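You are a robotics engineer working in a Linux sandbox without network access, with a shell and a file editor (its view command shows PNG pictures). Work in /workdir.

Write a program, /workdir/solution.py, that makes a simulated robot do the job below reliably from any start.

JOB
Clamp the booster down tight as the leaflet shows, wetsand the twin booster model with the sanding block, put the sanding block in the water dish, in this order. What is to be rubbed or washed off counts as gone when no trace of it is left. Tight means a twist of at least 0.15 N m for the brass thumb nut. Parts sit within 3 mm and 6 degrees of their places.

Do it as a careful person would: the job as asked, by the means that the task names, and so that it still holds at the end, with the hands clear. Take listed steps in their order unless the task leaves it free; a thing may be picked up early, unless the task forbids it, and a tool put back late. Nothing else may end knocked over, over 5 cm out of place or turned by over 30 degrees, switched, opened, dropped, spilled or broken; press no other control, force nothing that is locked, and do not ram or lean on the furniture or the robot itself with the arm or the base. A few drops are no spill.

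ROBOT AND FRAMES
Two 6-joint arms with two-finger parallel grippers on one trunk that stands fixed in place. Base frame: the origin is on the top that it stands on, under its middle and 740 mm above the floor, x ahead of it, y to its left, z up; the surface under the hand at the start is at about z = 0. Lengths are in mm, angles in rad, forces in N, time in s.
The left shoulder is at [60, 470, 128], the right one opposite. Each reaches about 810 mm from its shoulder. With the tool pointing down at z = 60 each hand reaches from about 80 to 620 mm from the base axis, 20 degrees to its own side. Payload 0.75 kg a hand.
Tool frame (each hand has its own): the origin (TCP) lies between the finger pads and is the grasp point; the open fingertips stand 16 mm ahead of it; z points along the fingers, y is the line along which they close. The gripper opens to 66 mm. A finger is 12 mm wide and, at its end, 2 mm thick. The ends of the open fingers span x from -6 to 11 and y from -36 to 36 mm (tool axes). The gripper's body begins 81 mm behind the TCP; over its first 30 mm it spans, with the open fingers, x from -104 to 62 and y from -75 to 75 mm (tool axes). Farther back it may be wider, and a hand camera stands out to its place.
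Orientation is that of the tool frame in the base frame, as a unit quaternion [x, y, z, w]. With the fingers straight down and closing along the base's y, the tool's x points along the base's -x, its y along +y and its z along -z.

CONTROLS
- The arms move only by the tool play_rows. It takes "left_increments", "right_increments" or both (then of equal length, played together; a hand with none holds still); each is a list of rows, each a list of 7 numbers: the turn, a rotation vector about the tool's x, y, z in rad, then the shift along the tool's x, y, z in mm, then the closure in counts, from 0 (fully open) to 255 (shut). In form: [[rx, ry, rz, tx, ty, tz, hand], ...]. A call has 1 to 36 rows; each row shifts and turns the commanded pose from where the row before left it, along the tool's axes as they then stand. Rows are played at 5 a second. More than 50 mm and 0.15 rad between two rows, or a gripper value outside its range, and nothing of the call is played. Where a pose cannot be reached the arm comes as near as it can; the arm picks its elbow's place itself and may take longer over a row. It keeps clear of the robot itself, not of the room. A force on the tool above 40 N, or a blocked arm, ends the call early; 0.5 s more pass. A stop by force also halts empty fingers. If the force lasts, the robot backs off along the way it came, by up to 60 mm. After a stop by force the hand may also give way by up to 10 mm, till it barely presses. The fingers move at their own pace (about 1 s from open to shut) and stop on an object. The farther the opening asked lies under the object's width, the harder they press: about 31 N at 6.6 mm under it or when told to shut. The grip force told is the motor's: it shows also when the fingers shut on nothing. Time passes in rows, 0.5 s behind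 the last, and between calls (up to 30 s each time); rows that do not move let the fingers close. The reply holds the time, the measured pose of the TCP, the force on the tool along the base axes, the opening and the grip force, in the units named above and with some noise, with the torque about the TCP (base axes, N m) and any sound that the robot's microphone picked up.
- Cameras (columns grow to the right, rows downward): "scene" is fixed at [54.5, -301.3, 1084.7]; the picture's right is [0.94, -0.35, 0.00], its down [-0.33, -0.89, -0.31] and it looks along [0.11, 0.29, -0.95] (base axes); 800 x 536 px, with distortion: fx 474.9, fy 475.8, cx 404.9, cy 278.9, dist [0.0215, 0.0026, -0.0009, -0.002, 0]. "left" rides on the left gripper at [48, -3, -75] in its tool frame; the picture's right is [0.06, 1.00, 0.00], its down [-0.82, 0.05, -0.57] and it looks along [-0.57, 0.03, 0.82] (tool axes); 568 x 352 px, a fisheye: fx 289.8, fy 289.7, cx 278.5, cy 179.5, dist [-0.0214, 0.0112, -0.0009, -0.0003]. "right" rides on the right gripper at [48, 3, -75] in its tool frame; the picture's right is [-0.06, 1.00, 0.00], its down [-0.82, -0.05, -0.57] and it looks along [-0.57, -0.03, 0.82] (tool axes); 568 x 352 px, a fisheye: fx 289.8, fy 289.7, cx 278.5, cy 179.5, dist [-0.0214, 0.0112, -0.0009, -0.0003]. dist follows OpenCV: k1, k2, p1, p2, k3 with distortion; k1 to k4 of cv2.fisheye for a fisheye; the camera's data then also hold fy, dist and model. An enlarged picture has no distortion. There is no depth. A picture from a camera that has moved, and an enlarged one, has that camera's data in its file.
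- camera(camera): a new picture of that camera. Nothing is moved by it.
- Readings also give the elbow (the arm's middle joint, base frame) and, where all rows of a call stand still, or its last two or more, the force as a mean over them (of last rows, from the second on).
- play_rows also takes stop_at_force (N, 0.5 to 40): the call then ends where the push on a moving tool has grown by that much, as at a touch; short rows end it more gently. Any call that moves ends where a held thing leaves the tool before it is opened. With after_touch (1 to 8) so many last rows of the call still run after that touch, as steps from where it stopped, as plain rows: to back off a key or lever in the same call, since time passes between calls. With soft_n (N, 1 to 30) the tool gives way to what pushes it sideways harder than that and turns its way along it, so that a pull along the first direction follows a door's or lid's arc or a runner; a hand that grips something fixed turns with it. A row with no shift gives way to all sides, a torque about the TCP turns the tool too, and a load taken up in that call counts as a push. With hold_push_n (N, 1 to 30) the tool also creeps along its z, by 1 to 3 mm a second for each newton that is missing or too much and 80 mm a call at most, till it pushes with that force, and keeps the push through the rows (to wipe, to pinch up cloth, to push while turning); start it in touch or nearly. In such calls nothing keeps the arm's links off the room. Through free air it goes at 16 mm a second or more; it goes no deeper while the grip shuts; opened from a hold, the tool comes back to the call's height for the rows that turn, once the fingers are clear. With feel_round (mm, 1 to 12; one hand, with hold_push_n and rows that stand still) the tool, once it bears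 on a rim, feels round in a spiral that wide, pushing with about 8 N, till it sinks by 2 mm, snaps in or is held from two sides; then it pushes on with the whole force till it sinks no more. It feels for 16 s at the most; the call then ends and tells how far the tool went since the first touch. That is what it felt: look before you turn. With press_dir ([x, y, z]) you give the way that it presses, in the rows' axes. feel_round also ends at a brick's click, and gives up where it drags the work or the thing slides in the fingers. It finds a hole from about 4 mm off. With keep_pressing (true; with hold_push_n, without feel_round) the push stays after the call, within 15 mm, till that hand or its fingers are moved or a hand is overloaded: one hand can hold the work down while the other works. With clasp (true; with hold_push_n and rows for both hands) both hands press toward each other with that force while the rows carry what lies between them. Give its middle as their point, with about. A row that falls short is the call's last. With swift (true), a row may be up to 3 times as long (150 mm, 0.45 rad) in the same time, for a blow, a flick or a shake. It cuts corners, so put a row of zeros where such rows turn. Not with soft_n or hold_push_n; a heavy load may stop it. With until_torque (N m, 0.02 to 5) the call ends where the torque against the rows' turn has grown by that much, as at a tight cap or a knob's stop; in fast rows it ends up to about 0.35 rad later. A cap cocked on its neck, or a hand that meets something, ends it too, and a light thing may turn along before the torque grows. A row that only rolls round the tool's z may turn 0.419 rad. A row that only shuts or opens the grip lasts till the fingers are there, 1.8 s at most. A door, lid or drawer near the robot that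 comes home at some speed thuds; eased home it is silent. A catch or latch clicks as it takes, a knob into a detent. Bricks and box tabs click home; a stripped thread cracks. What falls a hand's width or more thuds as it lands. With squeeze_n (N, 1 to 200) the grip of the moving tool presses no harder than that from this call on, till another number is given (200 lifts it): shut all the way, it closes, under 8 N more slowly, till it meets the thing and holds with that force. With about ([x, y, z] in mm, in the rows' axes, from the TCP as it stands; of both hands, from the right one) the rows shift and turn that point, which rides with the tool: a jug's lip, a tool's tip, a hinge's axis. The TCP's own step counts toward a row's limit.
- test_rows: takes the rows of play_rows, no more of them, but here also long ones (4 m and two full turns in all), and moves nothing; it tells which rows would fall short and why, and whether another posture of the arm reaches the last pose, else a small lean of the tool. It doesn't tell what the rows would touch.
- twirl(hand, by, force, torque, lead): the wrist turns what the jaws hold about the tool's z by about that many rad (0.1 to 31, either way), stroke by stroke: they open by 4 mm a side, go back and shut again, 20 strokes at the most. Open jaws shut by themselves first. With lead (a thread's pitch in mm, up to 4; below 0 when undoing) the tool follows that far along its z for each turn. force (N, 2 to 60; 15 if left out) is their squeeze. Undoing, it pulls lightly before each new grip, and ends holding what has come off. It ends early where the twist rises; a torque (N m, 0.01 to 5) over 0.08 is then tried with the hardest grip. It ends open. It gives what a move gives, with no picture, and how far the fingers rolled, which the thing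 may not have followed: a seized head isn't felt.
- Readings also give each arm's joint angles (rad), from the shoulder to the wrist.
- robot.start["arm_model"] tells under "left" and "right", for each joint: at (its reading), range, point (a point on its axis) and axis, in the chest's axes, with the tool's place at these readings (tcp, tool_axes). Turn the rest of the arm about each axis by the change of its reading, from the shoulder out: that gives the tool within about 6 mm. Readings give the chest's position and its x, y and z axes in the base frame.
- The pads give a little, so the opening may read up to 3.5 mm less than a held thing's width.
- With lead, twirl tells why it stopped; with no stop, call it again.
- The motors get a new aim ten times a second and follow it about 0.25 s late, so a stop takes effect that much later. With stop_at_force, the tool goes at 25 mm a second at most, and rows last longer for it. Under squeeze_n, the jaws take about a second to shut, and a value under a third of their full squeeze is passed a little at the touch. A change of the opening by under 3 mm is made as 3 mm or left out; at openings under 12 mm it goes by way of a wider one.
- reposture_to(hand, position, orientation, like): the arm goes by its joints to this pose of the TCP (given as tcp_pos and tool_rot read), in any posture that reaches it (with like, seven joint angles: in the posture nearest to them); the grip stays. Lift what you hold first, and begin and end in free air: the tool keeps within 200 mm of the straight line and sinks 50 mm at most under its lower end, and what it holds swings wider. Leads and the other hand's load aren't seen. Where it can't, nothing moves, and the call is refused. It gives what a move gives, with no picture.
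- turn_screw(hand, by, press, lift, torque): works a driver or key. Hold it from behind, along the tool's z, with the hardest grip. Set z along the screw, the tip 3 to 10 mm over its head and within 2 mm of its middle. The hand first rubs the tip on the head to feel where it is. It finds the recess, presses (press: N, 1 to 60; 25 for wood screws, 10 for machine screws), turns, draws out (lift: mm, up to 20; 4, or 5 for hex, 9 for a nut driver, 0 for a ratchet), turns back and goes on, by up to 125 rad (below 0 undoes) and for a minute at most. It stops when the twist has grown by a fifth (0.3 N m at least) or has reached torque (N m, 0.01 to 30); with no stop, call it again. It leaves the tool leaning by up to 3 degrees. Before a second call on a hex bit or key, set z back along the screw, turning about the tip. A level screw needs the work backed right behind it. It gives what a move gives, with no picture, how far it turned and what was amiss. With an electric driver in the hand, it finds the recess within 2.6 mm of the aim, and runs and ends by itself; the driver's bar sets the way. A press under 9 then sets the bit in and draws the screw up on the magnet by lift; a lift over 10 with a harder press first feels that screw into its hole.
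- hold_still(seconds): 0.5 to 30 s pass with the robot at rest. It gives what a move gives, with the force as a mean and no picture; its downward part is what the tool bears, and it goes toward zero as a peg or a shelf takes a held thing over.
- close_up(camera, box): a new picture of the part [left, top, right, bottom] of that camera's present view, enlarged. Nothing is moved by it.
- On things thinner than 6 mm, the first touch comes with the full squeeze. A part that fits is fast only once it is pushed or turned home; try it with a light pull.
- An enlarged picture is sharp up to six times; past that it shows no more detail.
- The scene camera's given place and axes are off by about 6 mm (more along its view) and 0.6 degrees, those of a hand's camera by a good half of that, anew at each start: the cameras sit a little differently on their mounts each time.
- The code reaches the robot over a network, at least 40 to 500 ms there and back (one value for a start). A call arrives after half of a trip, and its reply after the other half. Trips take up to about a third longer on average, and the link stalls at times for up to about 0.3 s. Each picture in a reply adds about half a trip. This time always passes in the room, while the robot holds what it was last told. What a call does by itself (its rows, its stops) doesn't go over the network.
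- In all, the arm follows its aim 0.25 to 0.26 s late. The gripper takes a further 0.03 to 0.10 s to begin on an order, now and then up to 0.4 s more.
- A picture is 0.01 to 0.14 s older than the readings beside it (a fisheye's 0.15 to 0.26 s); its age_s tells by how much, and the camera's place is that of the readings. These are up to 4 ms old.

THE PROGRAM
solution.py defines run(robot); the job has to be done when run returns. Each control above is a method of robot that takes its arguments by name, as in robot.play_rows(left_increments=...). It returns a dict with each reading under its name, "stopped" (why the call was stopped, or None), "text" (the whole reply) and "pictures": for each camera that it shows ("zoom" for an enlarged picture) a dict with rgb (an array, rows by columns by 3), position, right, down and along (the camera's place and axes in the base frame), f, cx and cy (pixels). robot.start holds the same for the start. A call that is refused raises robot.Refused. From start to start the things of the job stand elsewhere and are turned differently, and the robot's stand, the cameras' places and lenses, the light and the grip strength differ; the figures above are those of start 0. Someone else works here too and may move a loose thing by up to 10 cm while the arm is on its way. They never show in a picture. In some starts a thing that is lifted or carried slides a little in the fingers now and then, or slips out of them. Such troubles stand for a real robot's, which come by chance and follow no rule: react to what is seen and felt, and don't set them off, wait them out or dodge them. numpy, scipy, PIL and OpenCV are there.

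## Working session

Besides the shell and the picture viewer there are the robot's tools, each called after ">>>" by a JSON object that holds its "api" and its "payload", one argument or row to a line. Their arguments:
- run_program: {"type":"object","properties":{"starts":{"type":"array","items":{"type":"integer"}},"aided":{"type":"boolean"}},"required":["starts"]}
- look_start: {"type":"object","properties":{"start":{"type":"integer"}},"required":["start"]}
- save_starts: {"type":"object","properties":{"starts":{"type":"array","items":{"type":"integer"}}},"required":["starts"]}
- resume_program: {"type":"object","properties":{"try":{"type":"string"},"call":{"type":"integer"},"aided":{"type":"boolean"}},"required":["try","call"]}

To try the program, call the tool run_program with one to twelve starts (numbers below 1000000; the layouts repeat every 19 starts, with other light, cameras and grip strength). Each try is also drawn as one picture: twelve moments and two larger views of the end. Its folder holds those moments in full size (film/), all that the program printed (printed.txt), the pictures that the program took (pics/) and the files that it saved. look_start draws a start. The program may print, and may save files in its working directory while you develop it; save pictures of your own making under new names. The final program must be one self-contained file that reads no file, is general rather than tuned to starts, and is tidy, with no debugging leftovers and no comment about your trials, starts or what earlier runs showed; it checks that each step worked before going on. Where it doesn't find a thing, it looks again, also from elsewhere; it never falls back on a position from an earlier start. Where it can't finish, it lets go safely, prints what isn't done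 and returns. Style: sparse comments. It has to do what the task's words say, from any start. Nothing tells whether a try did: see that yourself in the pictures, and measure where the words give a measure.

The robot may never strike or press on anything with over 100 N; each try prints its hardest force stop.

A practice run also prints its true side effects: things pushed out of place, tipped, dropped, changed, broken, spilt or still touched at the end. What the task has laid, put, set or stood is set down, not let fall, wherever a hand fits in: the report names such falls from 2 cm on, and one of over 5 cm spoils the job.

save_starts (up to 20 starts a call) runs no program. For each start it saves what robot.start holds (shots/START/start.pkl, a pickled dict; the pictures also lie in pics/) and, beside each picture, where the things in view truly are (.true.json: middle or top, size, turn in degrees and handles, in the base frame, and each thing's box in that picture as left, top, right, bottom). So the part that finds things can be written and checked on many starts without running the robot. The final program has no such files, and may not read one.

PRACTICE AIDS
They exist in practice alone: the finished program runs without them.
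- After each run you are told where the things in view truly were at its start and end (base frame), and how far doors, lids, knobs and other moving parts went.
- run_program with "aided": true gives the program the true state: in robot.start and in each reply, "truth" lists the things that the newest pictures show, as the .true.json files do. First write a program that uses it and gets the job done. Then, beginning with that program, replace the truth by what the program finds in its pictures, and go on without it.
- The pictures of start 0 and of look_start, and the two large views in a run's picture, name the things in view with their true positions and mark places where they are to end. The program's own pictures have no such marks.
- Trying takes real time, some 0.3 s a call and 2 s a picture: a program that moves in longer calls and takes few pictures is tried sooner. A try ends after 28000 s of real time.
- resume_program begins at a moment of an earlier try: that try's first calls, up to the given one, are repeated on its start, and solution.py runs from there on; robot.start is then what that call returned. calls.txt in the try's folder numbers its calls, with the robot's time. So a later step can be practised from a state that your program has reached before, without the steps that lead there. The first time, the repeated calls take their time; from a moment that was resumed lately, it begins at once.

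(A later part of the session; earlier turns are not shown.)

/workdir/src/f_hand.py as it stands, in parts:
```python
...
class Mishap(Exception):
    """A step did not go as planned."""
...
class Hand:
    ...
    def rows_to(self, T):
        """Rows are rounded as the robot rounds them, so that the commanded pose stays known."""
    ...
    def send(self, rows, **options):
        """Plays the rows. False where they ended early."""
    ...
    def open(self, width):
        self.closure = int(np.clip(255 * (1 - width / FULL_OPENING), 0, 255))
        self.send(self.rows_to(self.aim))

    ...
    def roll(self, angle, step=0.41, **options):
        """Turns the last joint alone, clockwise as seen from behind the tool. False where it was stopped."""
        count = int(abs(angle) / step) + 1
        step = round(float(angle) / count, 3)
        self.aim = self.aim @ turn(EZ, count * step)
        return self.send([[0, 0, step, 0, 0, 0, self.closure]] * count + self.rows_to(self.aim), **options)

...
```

>>> {"api": "resume_program", "payload": {
  "try": "051_start421",
  "call": 245
}}

```text
start 421: the program ran to its end; ended at 447 s after 0 calls; force stops 0; side effects: booster is still touched; picture: runs/054_start421/film.png
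truly, at the start (base frame, mm): cradle plate middle [313.0, -120.0, 52.0], turned -172.0 degrees; twin booster model middle [425.0, 100.0, 24.0], turned -90.0 degrees; blue saddle middle [321.0, 40.0, 19.0], turned -99.0 degrees; blue saddle middle [265.0, 74.0, 19.0], turned -89.0 degrees; blue saddle middle [113.0, 125.0, 11.0], turned 101.0 degrees; orange clamp bar middle [265.0, 174.0, 19.0], turned -90.0 degrees; orange clamp bar middle [265.0, 224.0, 19.0], turned -91.0 degrees; brass thumb nut middle [508.0, -148.0, 16.0], turned 119.0 degrees; brass thumb nut middle [474.0, -474.0, 16.0], turned -113.0 degrees; sanding block middle [182.0, -282.0, 17.0], turned 65.0 degrees; wet dish top [284.0, -408.0, 13.0], turned -135.0 degrees; sanding board middle [360.0, -150.0, 4.0], turned -90.0 degrees; water dish middle [284.0, -408.0, 24.0], turned -135.0 degrees; cradle leaflet middle [635.0, -150.0, 133.0], turned -90.0 degrees; folded blue t-shirt middle [387.0, 440.0, 31.0], turned -89.0 degrees; folded blue t-shirt middle [397.0, 445.0, 10.0], turned -91.0 degrees
truly, at the end (base frame, mm): cradle plate middle [313.0, -120.0, 52.0], turned -172.0 degrees; twin booster model middle [424.0, 100.0, 66.0], turned -90.0 degrees; blue saddle middle [313.0, -120.0, 35.0], turned 8.0 degrees; blue saddle middle [220.0, -133.0, 35.0], turned -172.0 degrees; blue saddle middle [406.0, -106.0, 35.0], turned 8.0 degrees; orange clamp bar middle [265.0, 174.0, 19.0], turned -90.0 degrees; orange clamp bar middle [265.0, 224.0, 19.0], turned -91.0 degrees; brass thumb nut middle [508.0, -148.0, 16.0], turned 119.0 degrees; brass thumb nut middle [474.0, -474.0, 16.0], turned -113.0 degrees; sanding block middle [182.0, -282.0, 17.0], turned 65.0 degrees; folded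 blue t-shirt middle [387.0, 440.0, 31.0], turned -89.0 degrees; folded blue t-shirt middle [397.0, 445.0, 10.0], turned -91.0 degrees; sanding board middle [360.0, -150.0, 4.0], turned -90.0 degrees; cradle leaflet middle [635.0, -150.0, 133.0], turned -90.0 degrees
{'stopped': None, 'right_finger_gap': 29.2, 'right_grip_force': 18.9, 'right_tcp_pos': [399.8, 63.1, 68.6]}
```

```bash
cd /workdir && cp /tmp/final_051.py solution.py; for s in 426 429 431 424; do echo == $s; n=$(grep -n "direct booster" runs/053_start$s/log.txt | head -1 | cut -d: -f1); sed -n "$n,$((n+32))p" runs/053_start$s/log.txt | grep -v "hold_push\|squeeze" | cut -c1-150; done
```

```text
== 426
[363] direct booster right 0 4.666666666666667
[371] fit plate 0.83/0.48 [312.1 -89.5   8.2] ypr[20.9 -0.4 -0.1] moved [ 0.6  0.2 -1.2]
[376] seams 1 0.4 9.1 next -0.6
[376] fit booster 0.67/0.50 [342.3  58.2  11.2] ypr[14.9 -1.1 -2.5] moved [ 2.6 -1.9 -1. ]
[378] seams 1 0.6 4.4 next -1.3
[378] fit booster 0.72/0.47 [342.4  58.2  10.9] ypr[14.8 -1.  -2. ] moved [ 0.9 -1.   2.7]
[381] settle 1 [0.4 0.7 1.  0.1 0.1 0.1]
[382] r {'stop_at_force': 12} at [310.6  28.3  33.5] f [1.0, 1.7, 2.1] gap 38.7 
[385] shut 29.0 24.4 [-0.1  0.4  0. ]
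[388] seams 1 1.0 4.8 next 0.0
[388] fit booster 0.72/0.40 hold [ 0.9  0.7 -2.7 -1.6  1.   0.3]
[392] seams 1 0.4 3.1 next 1.0
[392] fit booster 0.63/0.40 hold [-0.1  0.5 -2.4 -1.   0.9  0.4]
[395] settle 2 [ 0.3  0.1  0.4 -0.3  0.1  0.4]
[396] r {'stop_at_force': 10} at [338.1 -54.3  84.9] f [1.0, 1.2, 2.4] gap 29.0 
[401] settle 4 [-0.3  0.1  0.5  0.   0.1  0. ]
[402] pressed [ 1.  -0.2 14.6  0.2 -0.2 -0.2]
[403] pressed [ 1.  -0.1  8.1  0.2 -0.2 -0.2]
[404] pressed [ 1.  -0.   7.9  0.3 -0.3 -0.2]
[405] pressed [ 1.  -0.   7.8  0.3 -0.3 -0.2]
[406] pressed [ 1.  -0.   7.8  0.3 -0.3 -0.2]
[406] MISHAP fitting a booster Mishap('the booster does not go down to its seat') 
[415] seams 1 1.0 3.1 next -1.4
[415] fit booster 0.69/0.39 hold [ 1.8  0.7 -6.9 -1.6  6.5  0.4]
[417] set down, above by 3.038584306516732
== 429
[179] direct booster left 20 8.303869132720939
[185] fit plate 0.75/0.50 [ 313.4 -126.7    7.7] ypr[91.3  0.2  0.1] moved [-0.2  0.2 -1.1]
[190] seams 1 -0.0 5.5 next -1.3
[190] fit booster 0.65/0.57 [421.1 127.6   8.4] ypr[-88.5  -1.3  -4.7] moved [-4.4  5.5  0.7]
[192] seams 1 -0.2 7.0 next -1.8
[192] fit booster 0.71/0.50 [420.9 127.8   8.6] ypr[-88.5  -1.2  -3.5] moved [-1.5 -0.2  0.5]
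[194] settle 0 [ 0.5  0.2  1.1 -0.2 -0.2  0.5]
[195] l {'stop_at_force': 12} at [398.5 168.9  30.2] f [0.1, -1.0, 2.5] gap 38.6 
[198] shut 29.4 22.2 [-0.4 -0.3  0.2]
[201] seams 1 -0.0 6.2 next 0.2
[201] fit booster 0.73/0.36 hold [-0.3  0.4 -0.9 -1.6  1.6 -0.6]
[205] seams 1 -0.0 6.1 next -1.6
[205] fit booster 0.55/0.36 hold [-0.4  0.3 -1.  -1.3  1.7 -0.6]
[208] settle 2 [ 0.2  0.6 -0.5  0.1  0.3  0.2]
[209] l {'stop_at_force': 10} at [290.6 -87.5  85.5] f [0.6, -0.8, 2.2] gap 29.2 
[211] settle 1 [ 0.1 -0.1  0.2 -0.1 -0.  -0.1]
[212] pressed [ 0.6  0.4  9.1 -0.1 -0.1  0.2]
[213] pressed [ 0.6  0.4  9.1 -0.1 -0.1  0.2]
[214] pressed [ 0.6  0.4  9.1 -0.1 -0.1  0.2]
[215] pressed [ 0.6  0.3  9.1 -0.1 -0.1  0.2]
[216] pressed [ 0.6  0.3  9.  -0.1  0.1  0.2]
[216] MISHAP fitting a booster Mishap('the booster does not go down to its seat') 
[225] seams 1 0.2 6.0 next -0.0
[225] fit booster 0.74/0.35 hold [ 1.8 -0.2 -5.1  0.2  3.9 -0. ]
[227] set down, above by -0.9190038825974796
== 431
[291] direct booster left 0 3.9682247146695167
[296] fit plate 0.71/0.50 [304.7   1.9   7.5] ypr[90.4  0.5  0.4] moved [-0.3  0.1 -1.2]
[301] seams 1 0.4 10.2 next -0.1
[301] fit booster 0.75/0.53 [417.7 253.6   8.5] ypr[-89.5  -0.7   2.4] moved [ 2.8 -3.2 -1. ]
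[303] seams 1 0.8 8.1 next -0.8
[303] fit booster 0.76/0.49 [417.5 253.7   8.2] ypr[-89.5  -0.7   2. ] moved [ 0.6 -0.2  0. ]
[305] settle 0 [ 0.1 -0.2  0.1  0.1 -0.   0.3]
[306] l {'stop_at_force': 12} at [439.4 275.5  32.3] f [1.7, -0.7, 1.8] gap 38.6 
[309] shut 29.3 29.5 [-0.6 -0.8  0.2]
[312] seams 1 -0.2 5.8 next -0.8
[312] fit booster 0.70/0.43 hold [-0.2 -0.7  0.1  1.9  0.7 -0.1]
[316] seams 1 1.4 4.3 next -0.1
[316] fit booster 0.59/0.42 hold [ 0.2 -0.5  0.8  1.4  0.2 -0.1]
[321] settle 4 [-0.8 -0.6 -1.7  0.2  0.  -0. ]
[322] l {'stop_at_force': 10} at [281.9 -20.5  87.3] f [1.2, -2.6, 2.7] gap 29.3 
[323] settle 0 [ 0.1  0.2  0.7 -0.1 -0.1  0.1]
[324] pressed [ 1.1 -0.2 14.6 -0.3 -0.2  0.4]
[325] pressed [ 0.9 -0.1 14.2 -0.3 -0.2  0.6]
[326] pressed [ 1.   0.  14.2 -0.1 -0.2  0.6]
[327] pressed [ 0.9  0.2 14.1 -0.1 -0.2  0.6]
[328] pressed [ 0.9  0.3 14.  -0.1 -0.2  0.6]
[328] MISHAP fitting a booster Mishap('the booster does not go down to its seat') 
[337] seams 1 0.8 6.1 next 0.9
[337] fit booster 0.67/0.45 hold [-1.8 -1.1  2.7  3.2 -3.5 -0.3]
[339] set down, above by 1.1510893121280752
== 424
[227] direct booster right 20 8.754052560822956
[232] fit plate 0.82/0.49 [ 283.5 -231.     2.7] ypr[ 9.6 -0.3 -0.6] moved [ 0.2 -1.6 -1.9]
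[237] seams 1 0.2 8.8 next 0.0
[237] fit booster 0.67/0.52 [427.9  96.    5.3] ypr[-90.1   0.6  -4.9] moved [ 2.4 -0.3 -3.7]
[239] seams 1 0.8 7.1 next -0.4
[239] fit booster 0.76/0.46 [428.2  95.6   3.7] ypr[-90.1   0.3  -3.7] moved [-0.8  0.3 -4.4]
[245] settle 4 [-0.7 -1.  -0.9 -0.1  0.1  0.1]
[246] r {'stop_at_force': 12} at [407.6  55.5  35.4] f [1.6, 1.0, 3.2] gap 39.1 
[249] shut 29.3 25.7 [ 1.   1.8 -1.5]
[252] seams 1 1.2 6.0 next -0.7
[252] fit booster 0.69/0.34 hold [ 0.2 -0.9 -0.9  2.9  0.1  0.9]
[256] seams 1 -0.6 5.4 next -0.7
[256] fit booster 0.54/0.34 hold [-1.   0.3  0.8 -0.1 -0.8  0. ]
[259] settle 2 [-0.3 -0.  -1.3 -0.3  0.2 -0.2]
[260] r {'stop_at_force': 10} at [ 326.7 -245.8   77.6] f [2.1, 1.6, 1.5] gap 29.3 
[262] settle 1 [-0.1  0.  -0.6 -0.3 -0.2  0.3]
[263] pressed [ 0.2  0.4  7.3 -0.3 -0.2  0.1]
[264] pressed [ 0.2  0.5  7.2 -0.3 -0.2  0.1]
[265] pressed [ 0.1  0.5  7.2 -0.3 -0.2  0.1]
[266] opened [ 0.2 -0.2 -0.1]
[267] resynced [-0.3 -0.6 -0.6]
[268] rose [-0.3 -0.2 -0.3]
[269] rose [ 0.3  0.8 -0.3]
[270] fit booster 0.51/0.49 seat [ 0.4 -0.2  1.9 -1.1 -0.8  0. ]
[270] CHECKPOINT fitting a booster t 538.7 cpu 46
[270] via bar left 0 [240.  60.   8.] ypr[0. 0. 0.]
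[278] fit bar 0.90/0.61 [292.1 206.1   6. ] ypr[36.7 -1.4  1.1] moved [ 3.4  2.6 -3.8]
[280] fit bar 0.90/0.67 [292.  206.5   6. ] ypr[36.6 -1.9  0.8] moved [-0.1  0.4 -0. ]
```

```bash
cd /workdir && ls && diff -r src /tmp/src_051 | head -150
```

```text
build.py
calib.py
dev.py
e.py
ed.py
exp.py
exp2.py
exp3.py
exp4.py
exp5.py
exp6.py
exp60.py
exp7.py
exp8.py
exp9.py
exp_near.py
lg.sh
lint.py
mont.py
off.py
pics
rub.py
runs
sf.py
shots
show.py
snap.py
solution.py
src
start0
t1.py
t10.py
t11.py
t12.py
t13.py
t14.py
t15.py
t16.py
t17.py
t18.py
t19.py
t2.py
t20.py
t21.py
t22.py
t23.py
t24.py
t25.py
t26.py
t27.py
t28.py
t29.py
t3.py
t30.py
t31.py
t32.py
t4.py
t40.py
t41.py
t42.py
t43.py
t44.py
t45.py
t46.py
t47.py
t48.py
t49.py
t5.py
t50.py
t51.py
t52.py
t53.py
t54.py
t6.py
t60.py
t61.py
t62.py
t63.py
t64.py
t65.py
t7.py
t8.py
t9.py
v
diff -r src/f_hand.py /tmp/src_051/f_hand.py
107,109d106
<     def halt(self):
<         return Mishap(f"the {self.side} arm was stopped: {self.reply['stopped'] or 'it fell short'}")
< 
148c145
<             raise self.halt()
---
>             raise Mishap(f"the {self.side} arm was stopped on its way")
163c160
<             raise self.halt()
---
>             raise Mishap(f"the {self.side} arm was stopped on its way")
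172c169
<                 raise self.halt()
---
>                 raise Mishap(f"the {self.side} arm was stopped on its way")
190d186
<         """Grips differ in strength, so a limited squeeze is corrected by its reading."""
193,195d188
<         if squeeze < FULL_SQUEEZE:
<             shortfall = np.clip(squeeze / max(self.reply[f"{self.side}_grip_force"], 1), 1, 2)
<             self.send(self.rows_to(self.aim) * 3, squeeze_n=float(squeeze * shortfall))
diff -r src/h_cell.py /tmp/src_051/h_cell.py
54c54
<             raise hand.halt()
---
>             raise Mishap(f"the {hand.side} arm was stopped on its way")
diff -r src/k_sanding.py /tmp/src_051/k_sanding.py
38c38
<         self.vantage, self.facing, self.touch_height = None, np.eye(4), 4.0
---
>         self.facing, self.touch_height = np.eye(4), 4.0
40,41c40,42
<     def square_view(self, booster):
<         """The hand that can look most squarely down on the tubes, and its pose for that."""
---
>     def photograph(self):
>         """Two pictures of the tubes' grain, by the hand that can look most squarely down on them."""
>         booster = self.world.all("booster")[0]
47a49,50
>         for hand in self.hands:
>             hand.open(FULL_OPENING)
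51,58c54
<         return next(way for way in sorted(ways, key=squareness)[::-1] if self.world.clearance(way[1], FULL_OPENING) > 15)
< 
<     def photograph(self):
<         """Two pictures of the tubes' grain, each time from the same place."""
<         booster = self.world.all("booster")[0]
<         for hand in self.hands:
<             hand.open(FULL_OPENING)
<         hand, goal = self.vantage = self.vantage or self.square_view(booster)
---
>         hand, goal = next(way for way in sorted(ways, key=squareness)[::-1] if self.world.clearance(way[1], FULL_OPENING) > 15)
64c60
<         dbg_snap(views, booster.T, fit.T); dbg('photo', hand.side)  #dbg
---
>         dbg_snap(views, booster.T, fit.T); dbg('photo', hand.side, squareness((hand, goal)))  #dbg
diff -r src/y_dbg.py /tmp/src_051/y_dbg.py
37c37
<     state = dict(calls=DBG['calls'], name=name, board=w.board.T, things=[keep(t, ('shape',)) for t in w.things], job=keep(job, ('robot', 'world', 'hands', 'scene_lens', 'vantage')),
---
>     state = dict(calls=DBG['calls'], name=name, board=w.board.T, things=[keep(t, ('shape',)) for t in w.things], job=keep(job, ('robot', 'world', 'hands', 'scene_lens')),
```

```bash
cd /workdir && cat src/f_hand.py
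```

```text
# ---------------------------------------------------------------- one arm with its gripper and camera

MOUNTS = {"left": pose((48, -2.93, -74.7), rot(np.array([-28.07, -26.4, 83.62]) * DEG)),
          "right": pose((48, 2.93, -74.7), rot(np.array([-26.84, -28.52, 90.24]) * DEG))}
FINGERS = shift(3.2)
FULL_OPENING, FULL_SQUEEZE = 66.0, 200
FRICTION = np.array([3, 11, 7, 2.5, 4, 4]) * 1e-3
RUN_UP = np.array([14, 22, 16, -16, -20, 16]) * 1e-3
BODY = Shape().box(-104, 62, -75, 75, -190, -81).box(28, 78, -25, 25, -100, -58).done()


class Mishap(Exception):
    """A step did not go as planned."""


@functools.lru_cache
def hand_points(gap):
    """Points on the fingers and the body, in the tool frame."""
    depth = np.array([0, 4, 9, 15, 22, 30, 42, 56, 75, 97])[:, None, None] / 97
    fingers = [c[:4] + (c[4:] - c[:4]) * depth for c in finger_shape(gap).corners]
    underside = np.stack(np.meshgrid(np.linspace(-104, 62, 7), np.linspace(-75, 75, 7), -81.0), -1)
    return np.vstack([apply(FINGERS, np.reshape(fingers, (-1, 3))), underside.reshape(-1, 3), BODY.points])


def hands_apart(A, gap_a, B, gap_b):
    """The least distance between two hands at the poses A and B."""
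    distances = []
    for T, own, other in ((inv(A) @ B, gap_a, gap_b), (inv(B) @ A, gap_b, gap_a)):
        points = apply(T, hand_points(round(other)))
        distances += [BODY.distance(points).min(), finger_shape(round(own)).distance(apply(inv(FINGERS), points)).min()]
    return min(distances)


class Hand:
    """Poses are true ones: the joints' zero errors and the camera's mount are corrected here."""

    def __init__(self, robot, side):
        self.robot, self.side = robot, side
        self.sign = 1 if side == "left" else -1
        self.chain = Chain(robot.start["arm_model"][side], shift(z=robot.start["chest position"][2]))
        self.lens = View(robot.start["pictures"][side])
        self.mount, self.error = MOUNTS[side], np.zeros(6)
        self.sag, self.way = np.array([0, 4, 0, 0, 2, 0]) * 1e-3, np.zeros(6)
        self.closure = 0
        self.load, self.hold, self.grasp, self.gripped_at, self.tips = None, None, None, None, None
        self.note(robot.start)
        self.aim, self.aim_known = self.read, False

    def note(self, reply):
        position, quaternion, angles, self.gap, self.force = (
            reply[f"{self.side}_{key}"] for key in ("tcp_pos", "tool_rot", "joint angles", "finger_gap", "force"))
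        self.read = pose(position, Rotation.from_quat(quaternion).as_matrix())
        self.q = self.chain.refine(np.array(angles)[JOINTS], self.read)
        self.reply = reply

    @property
    def T(self):
        return self.chain.forward(self.q + self.error)

    def joints(self, T, slack=3.0, margin=0.02):
        """The joint readings that put the tool at T, or None."""
        if self.chain.slack(T) < slack:
            return None
        q = self.chain.inverse(T) - self.error
        low, high = self.chain.range.T
        return q if (q > low + margin).all() and (q < high - margin).all() and q[4] > 0.1 + margin else None

    def lifted(self, T, height):
        """T raised, and drawn in toward the shoulder as far as the reach asks for."""
        T = moved(T, height * EZ)
        arm = apply(T, self.chain.wrist) - self.chain.shoulder
        most = np.sqrt(max((self.chain.span - 6) ** 2 - arm[2] ** 2, 0))
        return moved(T, -unit(arm * [1, 1, 0]) * max(norm(arm[:2]) - most, 0))

    def rows_to(self, T):
        """Rows are rounded as the robot rounds them, so that the commanded pose stays known."""
        step = offset(T, self.aim)
        rows = []
        for point in between(self.aim, T, int(max(norm(step[:3]) / 48, norm(step[3:]) / 0.145)) + 1):
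            change = inv(self.aim) @ point
            spin, way = rotvec(change).round(3), change[:3, 3].round(1)
            self.aim = self.aim @ pose(way, rot(spin))
            rows.append([*spin.tolist(), *way.tolist(), self.closure])
        return rows

    def command(self, q):
        return self.chain.forward(q - self.sag + FRICTION * self.way)

    def assume_rest(self):
        """After the robot has changed the commanded pose by itself."""
        self.aim, self.aim_known = self.command(self.q), False

    def send(self, rows, **options):
        """Plays the rows. False where they ended early."""
        for i in range(0, len(rows), 36):
            self.note(self.robot.play_rows(**{f"{self.side}_increments": rows[i:i + 36]}, **options))
            dbg_call(self, options)  #dbg
            early = bool(self.reply["stopped"]) or "short" in self.reply["text"]
            if early or "hold_push_n" in options:
                self.assume_rest()
            if early:
                return False
        return True

    def halt(self):
        return Mishap(f"the {self.side} arm was stopped: {self.reply['stopped'] or 'it fell short'}")

    def follow(self, path, free=True, **options):
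        """Goes through the joint readings in path, leading each joint by its friction."""
        rows, anchor = [], self.q - 0.003 * self.way
        for q in path:
            anchor = np.clip(anchor, q - 0.003, q + 0.003)
            self.way = (q - anchor) / 0.003
            rows += self.rows_to(self.command(q))
        sliding = ((path[-1] - np.array([self.q] + path)) * self.way).max(0) > 0.012
        done = self.send(rows + self.rows_to(self.aim), **options)
        if done and free:
            self.sag = np.clip(self.sag + 0.7 * (self.q - path[-1]) * sliding, -0.05, 0.05)
        return done

    def path_to(self, goal, step):
        way = offset(goal, self.T)
        count = int(max(norm(way[:3]) / step, norm(way[3:]) / 0.08)) + 1
        path = [self.joints(T, 1, 0) for T in between(self.T, goal, count)]
        if any(q is None for q in path) or np.abs(np.diff([self.q] + path, axis=0)).max() > 0.6:
            raise Mishap(f"the {self.side} arm cannot go straight there")
        return path

    def go_on(self, goal, step, **options):
        """Goes on in the same direction as before, so with the same lag. False where it was stopped."""
        lag = self.chain.refine(self.q, self.aim) - self.q
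        rows = [row for q in self.path_to(goal, step) for row in self.rows_to(self.chain.forward(q + lag))]
        return self.send(rows + self.rows_to(self.aim), **options)

    def stroke(self, strokes):
        """Plays short straight strokes, each given by its poses and a lead. Gives the mean force at their end."""
        rows = []
        for poses, lead in strokes:
            path = [self.joints(T, 1, 0) for T in poses]
            if any(q is None for q in path):
                raise Mishap(f"the {self.side} arm does not reach there")
            self.way = np.clip(self.way + (path[-1] - path[0]) / 0.003, -1, 1)
            aims = [moved(self.command(q), lead) for q in path]
            rows += [row for T in between(self.aim, aims[0], 2) + aims[1:] for row in self.rows_to(T)]
        if not self.send(rows + self.rows_to(self.aim) * 3):
            raise self.halt()
        return np.array(self.reply.get(f"{self.side}_mean force", self.force))

    def pressing(self, force, way):
        """The options of a call that pushes along the way with that force."""
        ahead = self.chain.forward(self.path_to(moved(self.T, 20 * way), 20)[-1])
        way = self.aim[:3, :3].T @ unit(ahead[:3, 3] - self.chain.forward(self.q)[:3, 3])
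        return dict(hold_push_n=force, press_dir=way.tolist())

    def press(self, force, depth, way=-EZ, **options):
        """Creeps along the way, by about that depth, till the tool pushes with that force."""
        return self.send(self.rows_to(self.aim) * min(int(6 + depth / 2.5), 36), **self.pressing(force, way), **options)

    def move(self, goal, step=15.0, free=True, **options):
        if not self.follow(self.path_to(goal, step), free, **options):
            raise self.halt()

    def settle(self, goal, mm=0.6, tries=5):
        """Comes down to the goal from the same side till it is hit: friction spoils small corrections."""
        end = self.joints(goal)
        if end is None:
            raise Mishap(f"the {self.side} arm does not reach there")
        for _ in range(tries):
            if not self.follow([end - RUN_UP * share for share in (1, 1, 0.6, 0.3, 0.1, 0)]):
                raise self.halt()
            if norm(offset(self.T, goal)[:3] * [1, 1, 0.5]) < mm:
                break
        dbg('settle', _, offset(self.T, goal) * [1, 1, 1, 57, 57, 57])  #dbg

    def resync(self):
        """Makes the commanded pose known again after the robot has changed it by itself."""
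        if not self.aim_known:
            self.note(self.robot.reposture_to(
                hand=self.side, position=self.aim[:3, 3].tolist(), like=list(self.reply[f"{self.side}_joint angles"]),
                orientation=Rotation.from_matrix(self.aim[:3, :3]).as_quat().tolist()))
            self.aim_known = True

    def open(self, width):
        self.closure = int(np.clip(255 * (1 - width / FULL_OPENING), 0, 255))
        self.send(self.rows_to(self.aim))

    def shut(self, squeeze=FULL_SQUEEZE):
        """Grips differ in strength, so a limited squeeze is corrected by its reading."""
        self.closure = 255
        self.send(self.rows_to(self.aim) * 3, squeeze_n=squeeze)
        if squeeze < FULL_SQUEEZE:
            shortfall = np.clip(squeeze / max(self.reply[f"{self.side}_grip_force"], 1), 1, 2)
            self.send(self.rows_to(self.aim) * 3, squeeze_n=float(squeeze * shortfall))

    def roll(self, angle, step=0.41, **options):
        """Turns the last joint alone, clockwise as seen from behind the tool. False where it was stopped."""
        count = int(abs(angle) / step) + 1
        step = round(float(angle) / count, 3)
        self.aim = self.aim @ turn(EZ, count * step)
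        return self.send([[0, 0, step, 0, 0, 0, self.closure]] * count + self.rows_to(self.aim), **options)

    @property
    def rolled(self):
        return -self.sign * self.q[5]

    @property
    def slid(self):
        """About how far the load sits from where the grasp should hold it."""
        return norm(offset(self.hold, inv(self.grasp.T)) * [1, 1, 1, 20, 20, 20])

    def twist(self):
        """The torque against a clockwise roll."""
        return -self.read[:3, 2] @ self.reply[f"{self.side}_wrist_torque"]

    def lens_at(self, T):
        """The camera as it would stand with the tool at T."""
        self.lens.T, self.lens.blockers = T @ self.mount, [(finger_shape(round(self.gap)), T @ FINGERS, 1.0)]
        return self.lens

    def look(self, points):
        """An enlarged picture of the part of the camera's view that holds the points."""
        uv = np.clip(self.lens_at(self.T).pixels(points), (50, 0), self.lens.size - (50, 0))
        middle, half = (uv.min(0) + uv.max(0)) / 2, np.maximum(np.ptp(uv, axis=0) / 2 + 6, 120)
        return self.close_up(middle - half, middle + half)

    def close_up(self, low, high):
        view = enlarged(self.robot, self.side, low, high)
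        view.q = self.chain.refine(self.q, view.T @ inv(MOUNTS[self.side]))
        view.tool = self.chain.forward(view.q + self.error)
        view.T = view.tool @ self.mount
        view.blockers = [(finger_shape(round(self.gap)), view.tool @ FINGERS, 1.0)]
        dbg_view(view, self.gap)  #dbg
        return view
```

```bash
cd /workdir && cat ed.py && python - <<'EOF'
p='src/f_hand.py'
s=open(p).read()
old=s[s.index('        """Grips differ in strength'):s.index('    def roll(')]
new='''        self.closure = 255
        self.send(self.rows_to(self.aim) * 3, squeeze_n=squeeze)

'''
s=s.replace(old,new)
s=s.replace('''Mishap(f"the {self.side} arm was stopped: {self.reply['stopped'] or 'it fell short'}")''','''Mishap(f"the {self.side} arm did not get there ({self.reply['stopped'] or 'it fell short'})")''')
open(p,'w').write(s)
EOF
grep -n "def shut" -A5 src/f_hand.py; grep -n "def halt" -A2 src/f_hand.py; python build.py final && python lint.py; wc solution.py; grep -h "arm was stopped" runs/053*/printed.txt | head
```

```text
def sub(p,*pairs):
    p='/workdir/src/'+p;s=open(p).read()
    for a,b in zip(pairs[::2],pairs[1::2]):
        assert s.count(a)==1,(p,a,s.count(a));s=s.replace(a,b)
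    open(p,'w').write(s)
def block(p,start,end,new):
    p='/workdir/src/'+p;s=open(p).read();a=s.index(start);b=s.index(end,a+1) if end else len(s)
    open(p,'w').write(s[:a]+new+s[b:])
189:    def shut(self, squeeze=FULL_SQUEEZE):
190-        self.closure = 255
191-        self.send(self.rows_to(self.aim) * 3, squeeze_n=squeeze)
192-
193-    def roll(self, angle, step=0.41, **options):
194-        """Turns the last joint alone, clockwise as seen from behind the tool. False where it was stopped."""
107:    def halt(self):
108-        return Mishap(f"the {self.side} arm did not get there ({self.reply['stopped'] or 'it fell short'})")
109-
2170 lines
unused def run
undefined set()
long []
blank [] []
dbg []
  2170  13128 105571 solution.py
fitting a saddle: the right arm was stopped: stopped in row 4 (right hand): the held thing left the tool; the commanded pose is now the measured one
fitting a saddle: the left arm was stopped: stopped in row 4 (left hand): the held thing left the tool; the commanded pose is now the measured one
fitting a nut: the right arm was stopped: stopped in row 4 (right hand): the held thing left the tool; the commanded pose is now the measured one
```

```bash
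cd /workdir && cat src/i_handling.py
```

```text
# ---------------------------------------------------------------- taking, carrying and setting down

HALF_TURN = turn(EZ, np.pi)
BOOSTER_SQUEEZE = 22


class Handler(Cell):
    def reach_cost(self, hand, T, grasp, above):
        """What speaks against holding a thing at T and coming from so high above; inf if it cannot be done."""
        tool = T @ grasp.T
        slack = hand.chain.slack(moved(tool, above * EZ))
        return grasp.cost + max(30 - slack, 0) / 8 if slack > 7 and slope(-tool[:3, 2]) < 37 * DEG else np.inf

    def pose_cost(self, hand, thing, T, grasp, above, opening):
        tool, cost = T @ grasp.T, self.reach_cost(hand, T, grasp, above)
        joints = [hand.joints(moved(tool, h * EZ), 7, 0.1) for h in (0, above)] if cost < np.inf else [None]
        if any(q is None for q in joints) or np.abs(joints[0] - joints[1]).max() > 1.0:
            return np.inf
        if norm(np.linspace(hand.chain.shoulder, apply(tool, hand.chain.wrist), 30)[:, :2]).min() < 75:
            return np.inf
        room = min(self.world.clearance(moved(tool, h * EZ), opening, [thing]) for h in (0, 12))
        return cost + max(9 - room, 0) / 2 + max(abs(joints[0][5]) - 2.4, 0) if room > 2 else np.inf

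    def holds(self, thing, poses, above, straight=False):
        """All ways to hold the thing at each of the poses, as {(hand, grasp): cost}."""
        costs = {(hand, grasp): max(self.pose_cost(hand, thing, T, grasp, above, grasp.opening) for T in poses)
                 for hand in self.hands for grasp in GRASPS[thing.kind] if not (straight and grasp.pitch)}
        return {way: cost for way, cost in costs.items() if cost < np.inf}

    def spot_between(self, thing, givers, takers):
        """A free level place where one of the givers can set the thing down and one of the takers can take it."""
        turns = [0] if thing.kind == "nut" else range(0, 360, 15)
        spots = []
        for x, y, angle in itertools.product(range(100, 480, 20), range(-300, 301, 20), turns):
            T = pose((x, y, 0), rot(EZ * angle * DEG))
            T[2, 3] = self.world.ground(T[:3, 3])
            cost = sum(min(base + self.reach_cost(hand, T, grasp, 25) for (hand, grasp), base in ways[:12])
                       for ways in (givers, takers))
            if cost < np.inf:
                spots.append((cost + norm(T[:3, 3] - thing.T[:3, 3]) / 400, T))
        for _, T in sorted(spots, key=lambda item: item[0]):
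            if self.world.room_for(thing, T):
                best = [next(((hand, grasp) for (hand, grasp), _ in ways[:12]
                              if self.pose_cost(hand, thing, T, grasp, 25, grasp.opening + 6) < np.inf), None)
                        for ways in (givers, takers)]
                if all(best):
                    return (*best[0], T)
        raise Mishap(f"there is no place to hand the {thing.kind} over")

    def grip(self, hand, thing, grasp):
        """Shuts the fingers on the thing. False where it turns out to lie so that the grasp cannot be had."""
        self.use(hand).open(grasp.opening)
        for _ in range(3):
            self.travel(hand, hand.lifted(thing.T @ grasp.T, 55))
            change = self.observe(hand, thing)
            if norm(change[3:]) > 2 or self.pose_cost(hand, thing, thing.T, grasp, 20, grasp.opening) == np.inf:
                return False
            if norm(change[:3]) < 12:
                break
        hand.move(moved(thing.T @ grasp.T, 30 * EZ))
        if norm(self.observe(hand, thing)[3:]) > 2 or self.reach_cost(hand, thing.T, grasp, 0) == np.inf:
            return False
        fingers = apply(thing.T @ grasp.T, hand_points(round(grasp.opening)))
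        over_board = fingers[self.world.board.beside(fingers) < 8, 2].min(initial=np.inf) - BOARD_TOP
        goal = moved(thing.T @ grasp.T, max(2.5 - over_board, 0) * EZ)
        hand.move(moved(goal, 20 * EZ), 5)
        hand.settle(moved(goal, 20 * EZ), 1.0)
        if not hand.go_on(moved(goal, 2 * EZ), 4, stop_at_force=12):
            raise Mishap(f"the fingers met something beside the {thing.kind}")
        for _ in range(2):
            if hand.T[2, 3] > goal[2, 3] + 1.5:
                hand.go_on(moved(hand.T, (goal[2, 3] + 0.8 - hand.T[2, 3]) * EZ), 2)
        hand.shut(BOOSTER_SQUEEZE if thing.kind == "booster" else FULL_SQUEEZE)
        dbg('shut', hand.gap, hand.reply[hand.side + '_grip_force'], offset(hand.T, goal)[:3])  #dbg
        hand.grasp, hand.hold = grasp, inv(goal) @ thing.T
        return True

    def lift(self, hand, thing):
        hand.load = thing
        hand.move(moved(hand.T, 20 * EZ), 7)
        hand.move(hand.lifted(hand.T, 30))
        self.check_hold(hand)

    def pick(self, hand, thing, grasp):
        if not self.grip(hand, thing, grasp):
            return False
        self.lift(hand, thing)
        return True

    def height_over(self, hand, T):
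        return (inv(T) @ hand.T @ hand.hold)[2, 3]

    def release(self, hand, rise):
        here = hand.T
        if hand.load:
            hand.load.T, hand.load.doubt = here @ hand.hold, 4.0
        hand.open(hand.grasp.opening)
        hand.load = None
        dbg('opened', offset(hand.T, here)[:3])  #dbg
        hand.resync()
        dbg('resynced', offset(hand.T, here)[:3])  #dbg
        for height in (8, rise):
            hand.move(hand.lifted(here, height), 2 + height / 6)
            dbg('rose', offset(hand.T, moved(here, height * EZ))[:3])  #dbg

    def set_down(self, hand, T):
        hand.load.seat = None
        self.travel(hand, moved(T @ inv(hand.hold), 22 * EZ))
        with contextlib.suppress(Mishap):
            self.check_hold(hand)
        hand.move(moved(T @ inv(hand.hold), 6 * EZ), 5)
        hand.press(3, 10)
        dbg('set down, above by', self.height_over(hand, T))  #dbg
        self.release(hand, 22)

    def meeting(self, thing, givers):
        """One of the givers, the other hand's upright grasp, and a pose in mid-air where both can hold the thing."""
        pairs = []
        for ((giver, first), cost), second in itertools.product(givers, (g for g in GRASPS[thing.kind] if g.upright)):
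            room = hands_apart(first.T, first.opening, second.T, second.opening)
            if room > 3 and -0.75 < first.T[:3, 2] @ second.T[:3, 2]:
                pairs.append((cost + second.cost + max(14 - room, 0), giver, first, second))
        spots = np.array(list(itertools.product((260, 320), range(-120, 121, 60), (185,))))
        spots = spots[np.argsort(-self.world.plate.beside(spots))]
        for _, giver, first, second in sorted(pairs, key=lambda item: item[0]):
            up, out = unit(-first.T[:3, 2] - second.T[:3, 2]), giver.sign * unit(second.T[:3, 2] - first.T[:3, 2])
            for spot, angle in itertools.product(spots, (0, 20, -20)):
                T = pose(spot, rot(EZ * angle * DEG) @ [np.cross(out, up), out, up]) @ pose(-thing.shape.centre)
                ways = [(hand, T @ grasp.T @ shift(z=-back)) for back in (0, 100)
                        for hand, grasp in ((giver, first), (self.other(giver), second))]
                joints = [hand.joints(tool, 30, 0.3) for hand, tool in ways]
                if all(q is not None and abs(q[3]) < 1.6 for q in joints) and all(
                        self.world.clearance(tool, FULL_OPENING, [thing]) > 15 for _, tool in ways):
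                    dbg('meeting', thing.kind, giver.side, first.pitch, second.pitch, second.T[:3, 3], round(_, 1), spot, angle, np.array(joints).round(1).tolist())  #dbg
                    return giver, first, second, T
        raise Mishap(f"the hands cannot turn the {thing.kind} upright")

    def turn_upright(self, thing, givers):
        """One hand holds the thing up, the other takes it by its top and sets it down."""
        giver, first, second, T = self.meeting(thing, givers)
        if not self.pick(giver, thing, first):
            return
        taker = self.other(giver)
        taker.open(second.opening)
        self.travel(giver, T @ first.T)
        self.check_hold(giver)
        thing.doubt = 10.0
        self.travel(taker, thing.T @ second.T @ shift(z=-100))
        try:
            for back in (55, 32):
                taker.move(thing.T @ second.T @ shift(z=-back), 10)
                self.observe(taker, thing)
            for back in (16, 0):
                taker.move(thing.T @ second.T @ shift(z=-back), 3, stop_at_force=15)
                dbg('taker', offset(taker.T, thing.T @ second.T @ shift(z=-back)) * [1, 1, 1, 57, 57, 57])  #dbg
            taker.shut()
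            dbg('taken', taker.gap, taker.force, giver.gap, giver.force)  #dbg
            if abs(taker.gap - second.width) > 4.5:
                raise Mishap(f"the {thing.kind} was not handed over")
            giver.load, taker.load, taker.grasp, taker.hold = None, thing, second, inv(second.T)
        finally:
            hand, grasp = (taker, second) if giver.load else (giver, first)
            hand.open(grasp.opening)
            hand.move(hand.T @ shift(z=-100), 8)
            self.park(hand, 0)
        self.check_hold(taker)
        self.put_aside(taker)

    def preview(self, hand, T):
        """The empty hand finds the plate from where its load is going to hide it."""
        self.use(hand).open(FULL_OPENING)
        self.travel(hand, T)
        self.observe(hand, self.world.plate)

    def fetch(self, thing, targets, above):
        """Takes the thing so that it can go to all poses of one of the targets, handing it over if need be."""
        ends = [self.holds(thing, poses, above, thing.kind == "nut") for poses in targets]
        for _ in range(6):
            starts = self.holds(thing, [thing.T], 20)
            direct = [(starts[way] + cost, way, i) for i, end in enumerate(ends) for way, cost in end.items() if way in starts]
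            takers = sorted((item for end in ends for item in end.items()), key=lambda item: item[1])
            givers = sorted(starts.items(), key=lambda item: item[1])
            if not takers or not givers:
                break
            if direct:
                _, (hand, grasp), i = min(direct, key=lambda item: item[0])
                dbg('direct', thing.kind, hand.side, grasp.pitch, _)  #dbg
                if thing.kind == "booster":
                    self.preview(hand, moved(targets[i][0] @ grasp.T, above * EZ))
                if self.pick(hand, thing, grasp):
                    return hand, i
            elif thing.T[2, 2] < 0.7:
                self.turn_upright(thing, givers)
            else:
                hand, grasp, T = self.spot_between(thing, givers, takers)
                dbg('via', thing.kind, hand.side, grasp.pitch, fmt(T))  #dbg
                if self.pick(hand, thing, grasp):
                    self.set_down(hand, T)
        if not self.held(thing):
            self.world.lose(thing)
        raise Mishap(f"no hand can bring the {thing.kind} to its place")

    def put_aside(self, hand):
        """Sets the load down at the nearest free place."""
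        thing, grasp = hand.load, hand.grasp
        rest = next(T for T in RESTS[thing.kind] if slope(-(T @ grasp.T)[:3, 2]) < 35 * DEG)
        spots = [pose((x, y, 0), rot(EZ * a * DEG)) @ rest
                 for x, y, a in itertools.product(range(110, 480, 25), range(-400, 401, 25), range(0, 360, 45))]
        here = hand.T @ hand.hold
        for T in sorted(spots, key=lambda T: norm(offset(T, here) * [1, 1, 0, 40, 40, 40])):
            T = moved(T, self.world.ground(T[:3, 3]) * EZ)
            free = self.world.room_for(thing, T)
            if free and self.pose_cost(hand, thing, T, grasp, 25, grasp.opening + 6) < grasp.cost + 2:
                return self.set_down(hand, T)
        raise Mishap(f"there is no place to put the {thing.kind} down")

    def free_hands(self):
        """Gets both hands empty and up into free air. A hand that is low over the plate may have shifted it."""
        for hand in self.hands:
            hand.send(hand.rows_to(hand.aim))
            for plate in self.world.all("plate"):
                if plate.beside(hand.T[:3, 3]) < 20 and hand.T[2, 3] < 135:
                    plate.doubt = max(plate.doubt, 35.0)
            if hand.load and hand.gap < hand.grasp.width - 9:
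                hand.load.doubt, hand.load = LOST, None
            if not hand.load and hand.closure == 255:
                hand.open(hand.gap + 12)
            hand.move(hand.chain.forward(self.raised(hand, hand.q) + hand.error), 8, free=False)
        for hand in self.hands:
            if hand.load:
                self.put_aside(hand)
```

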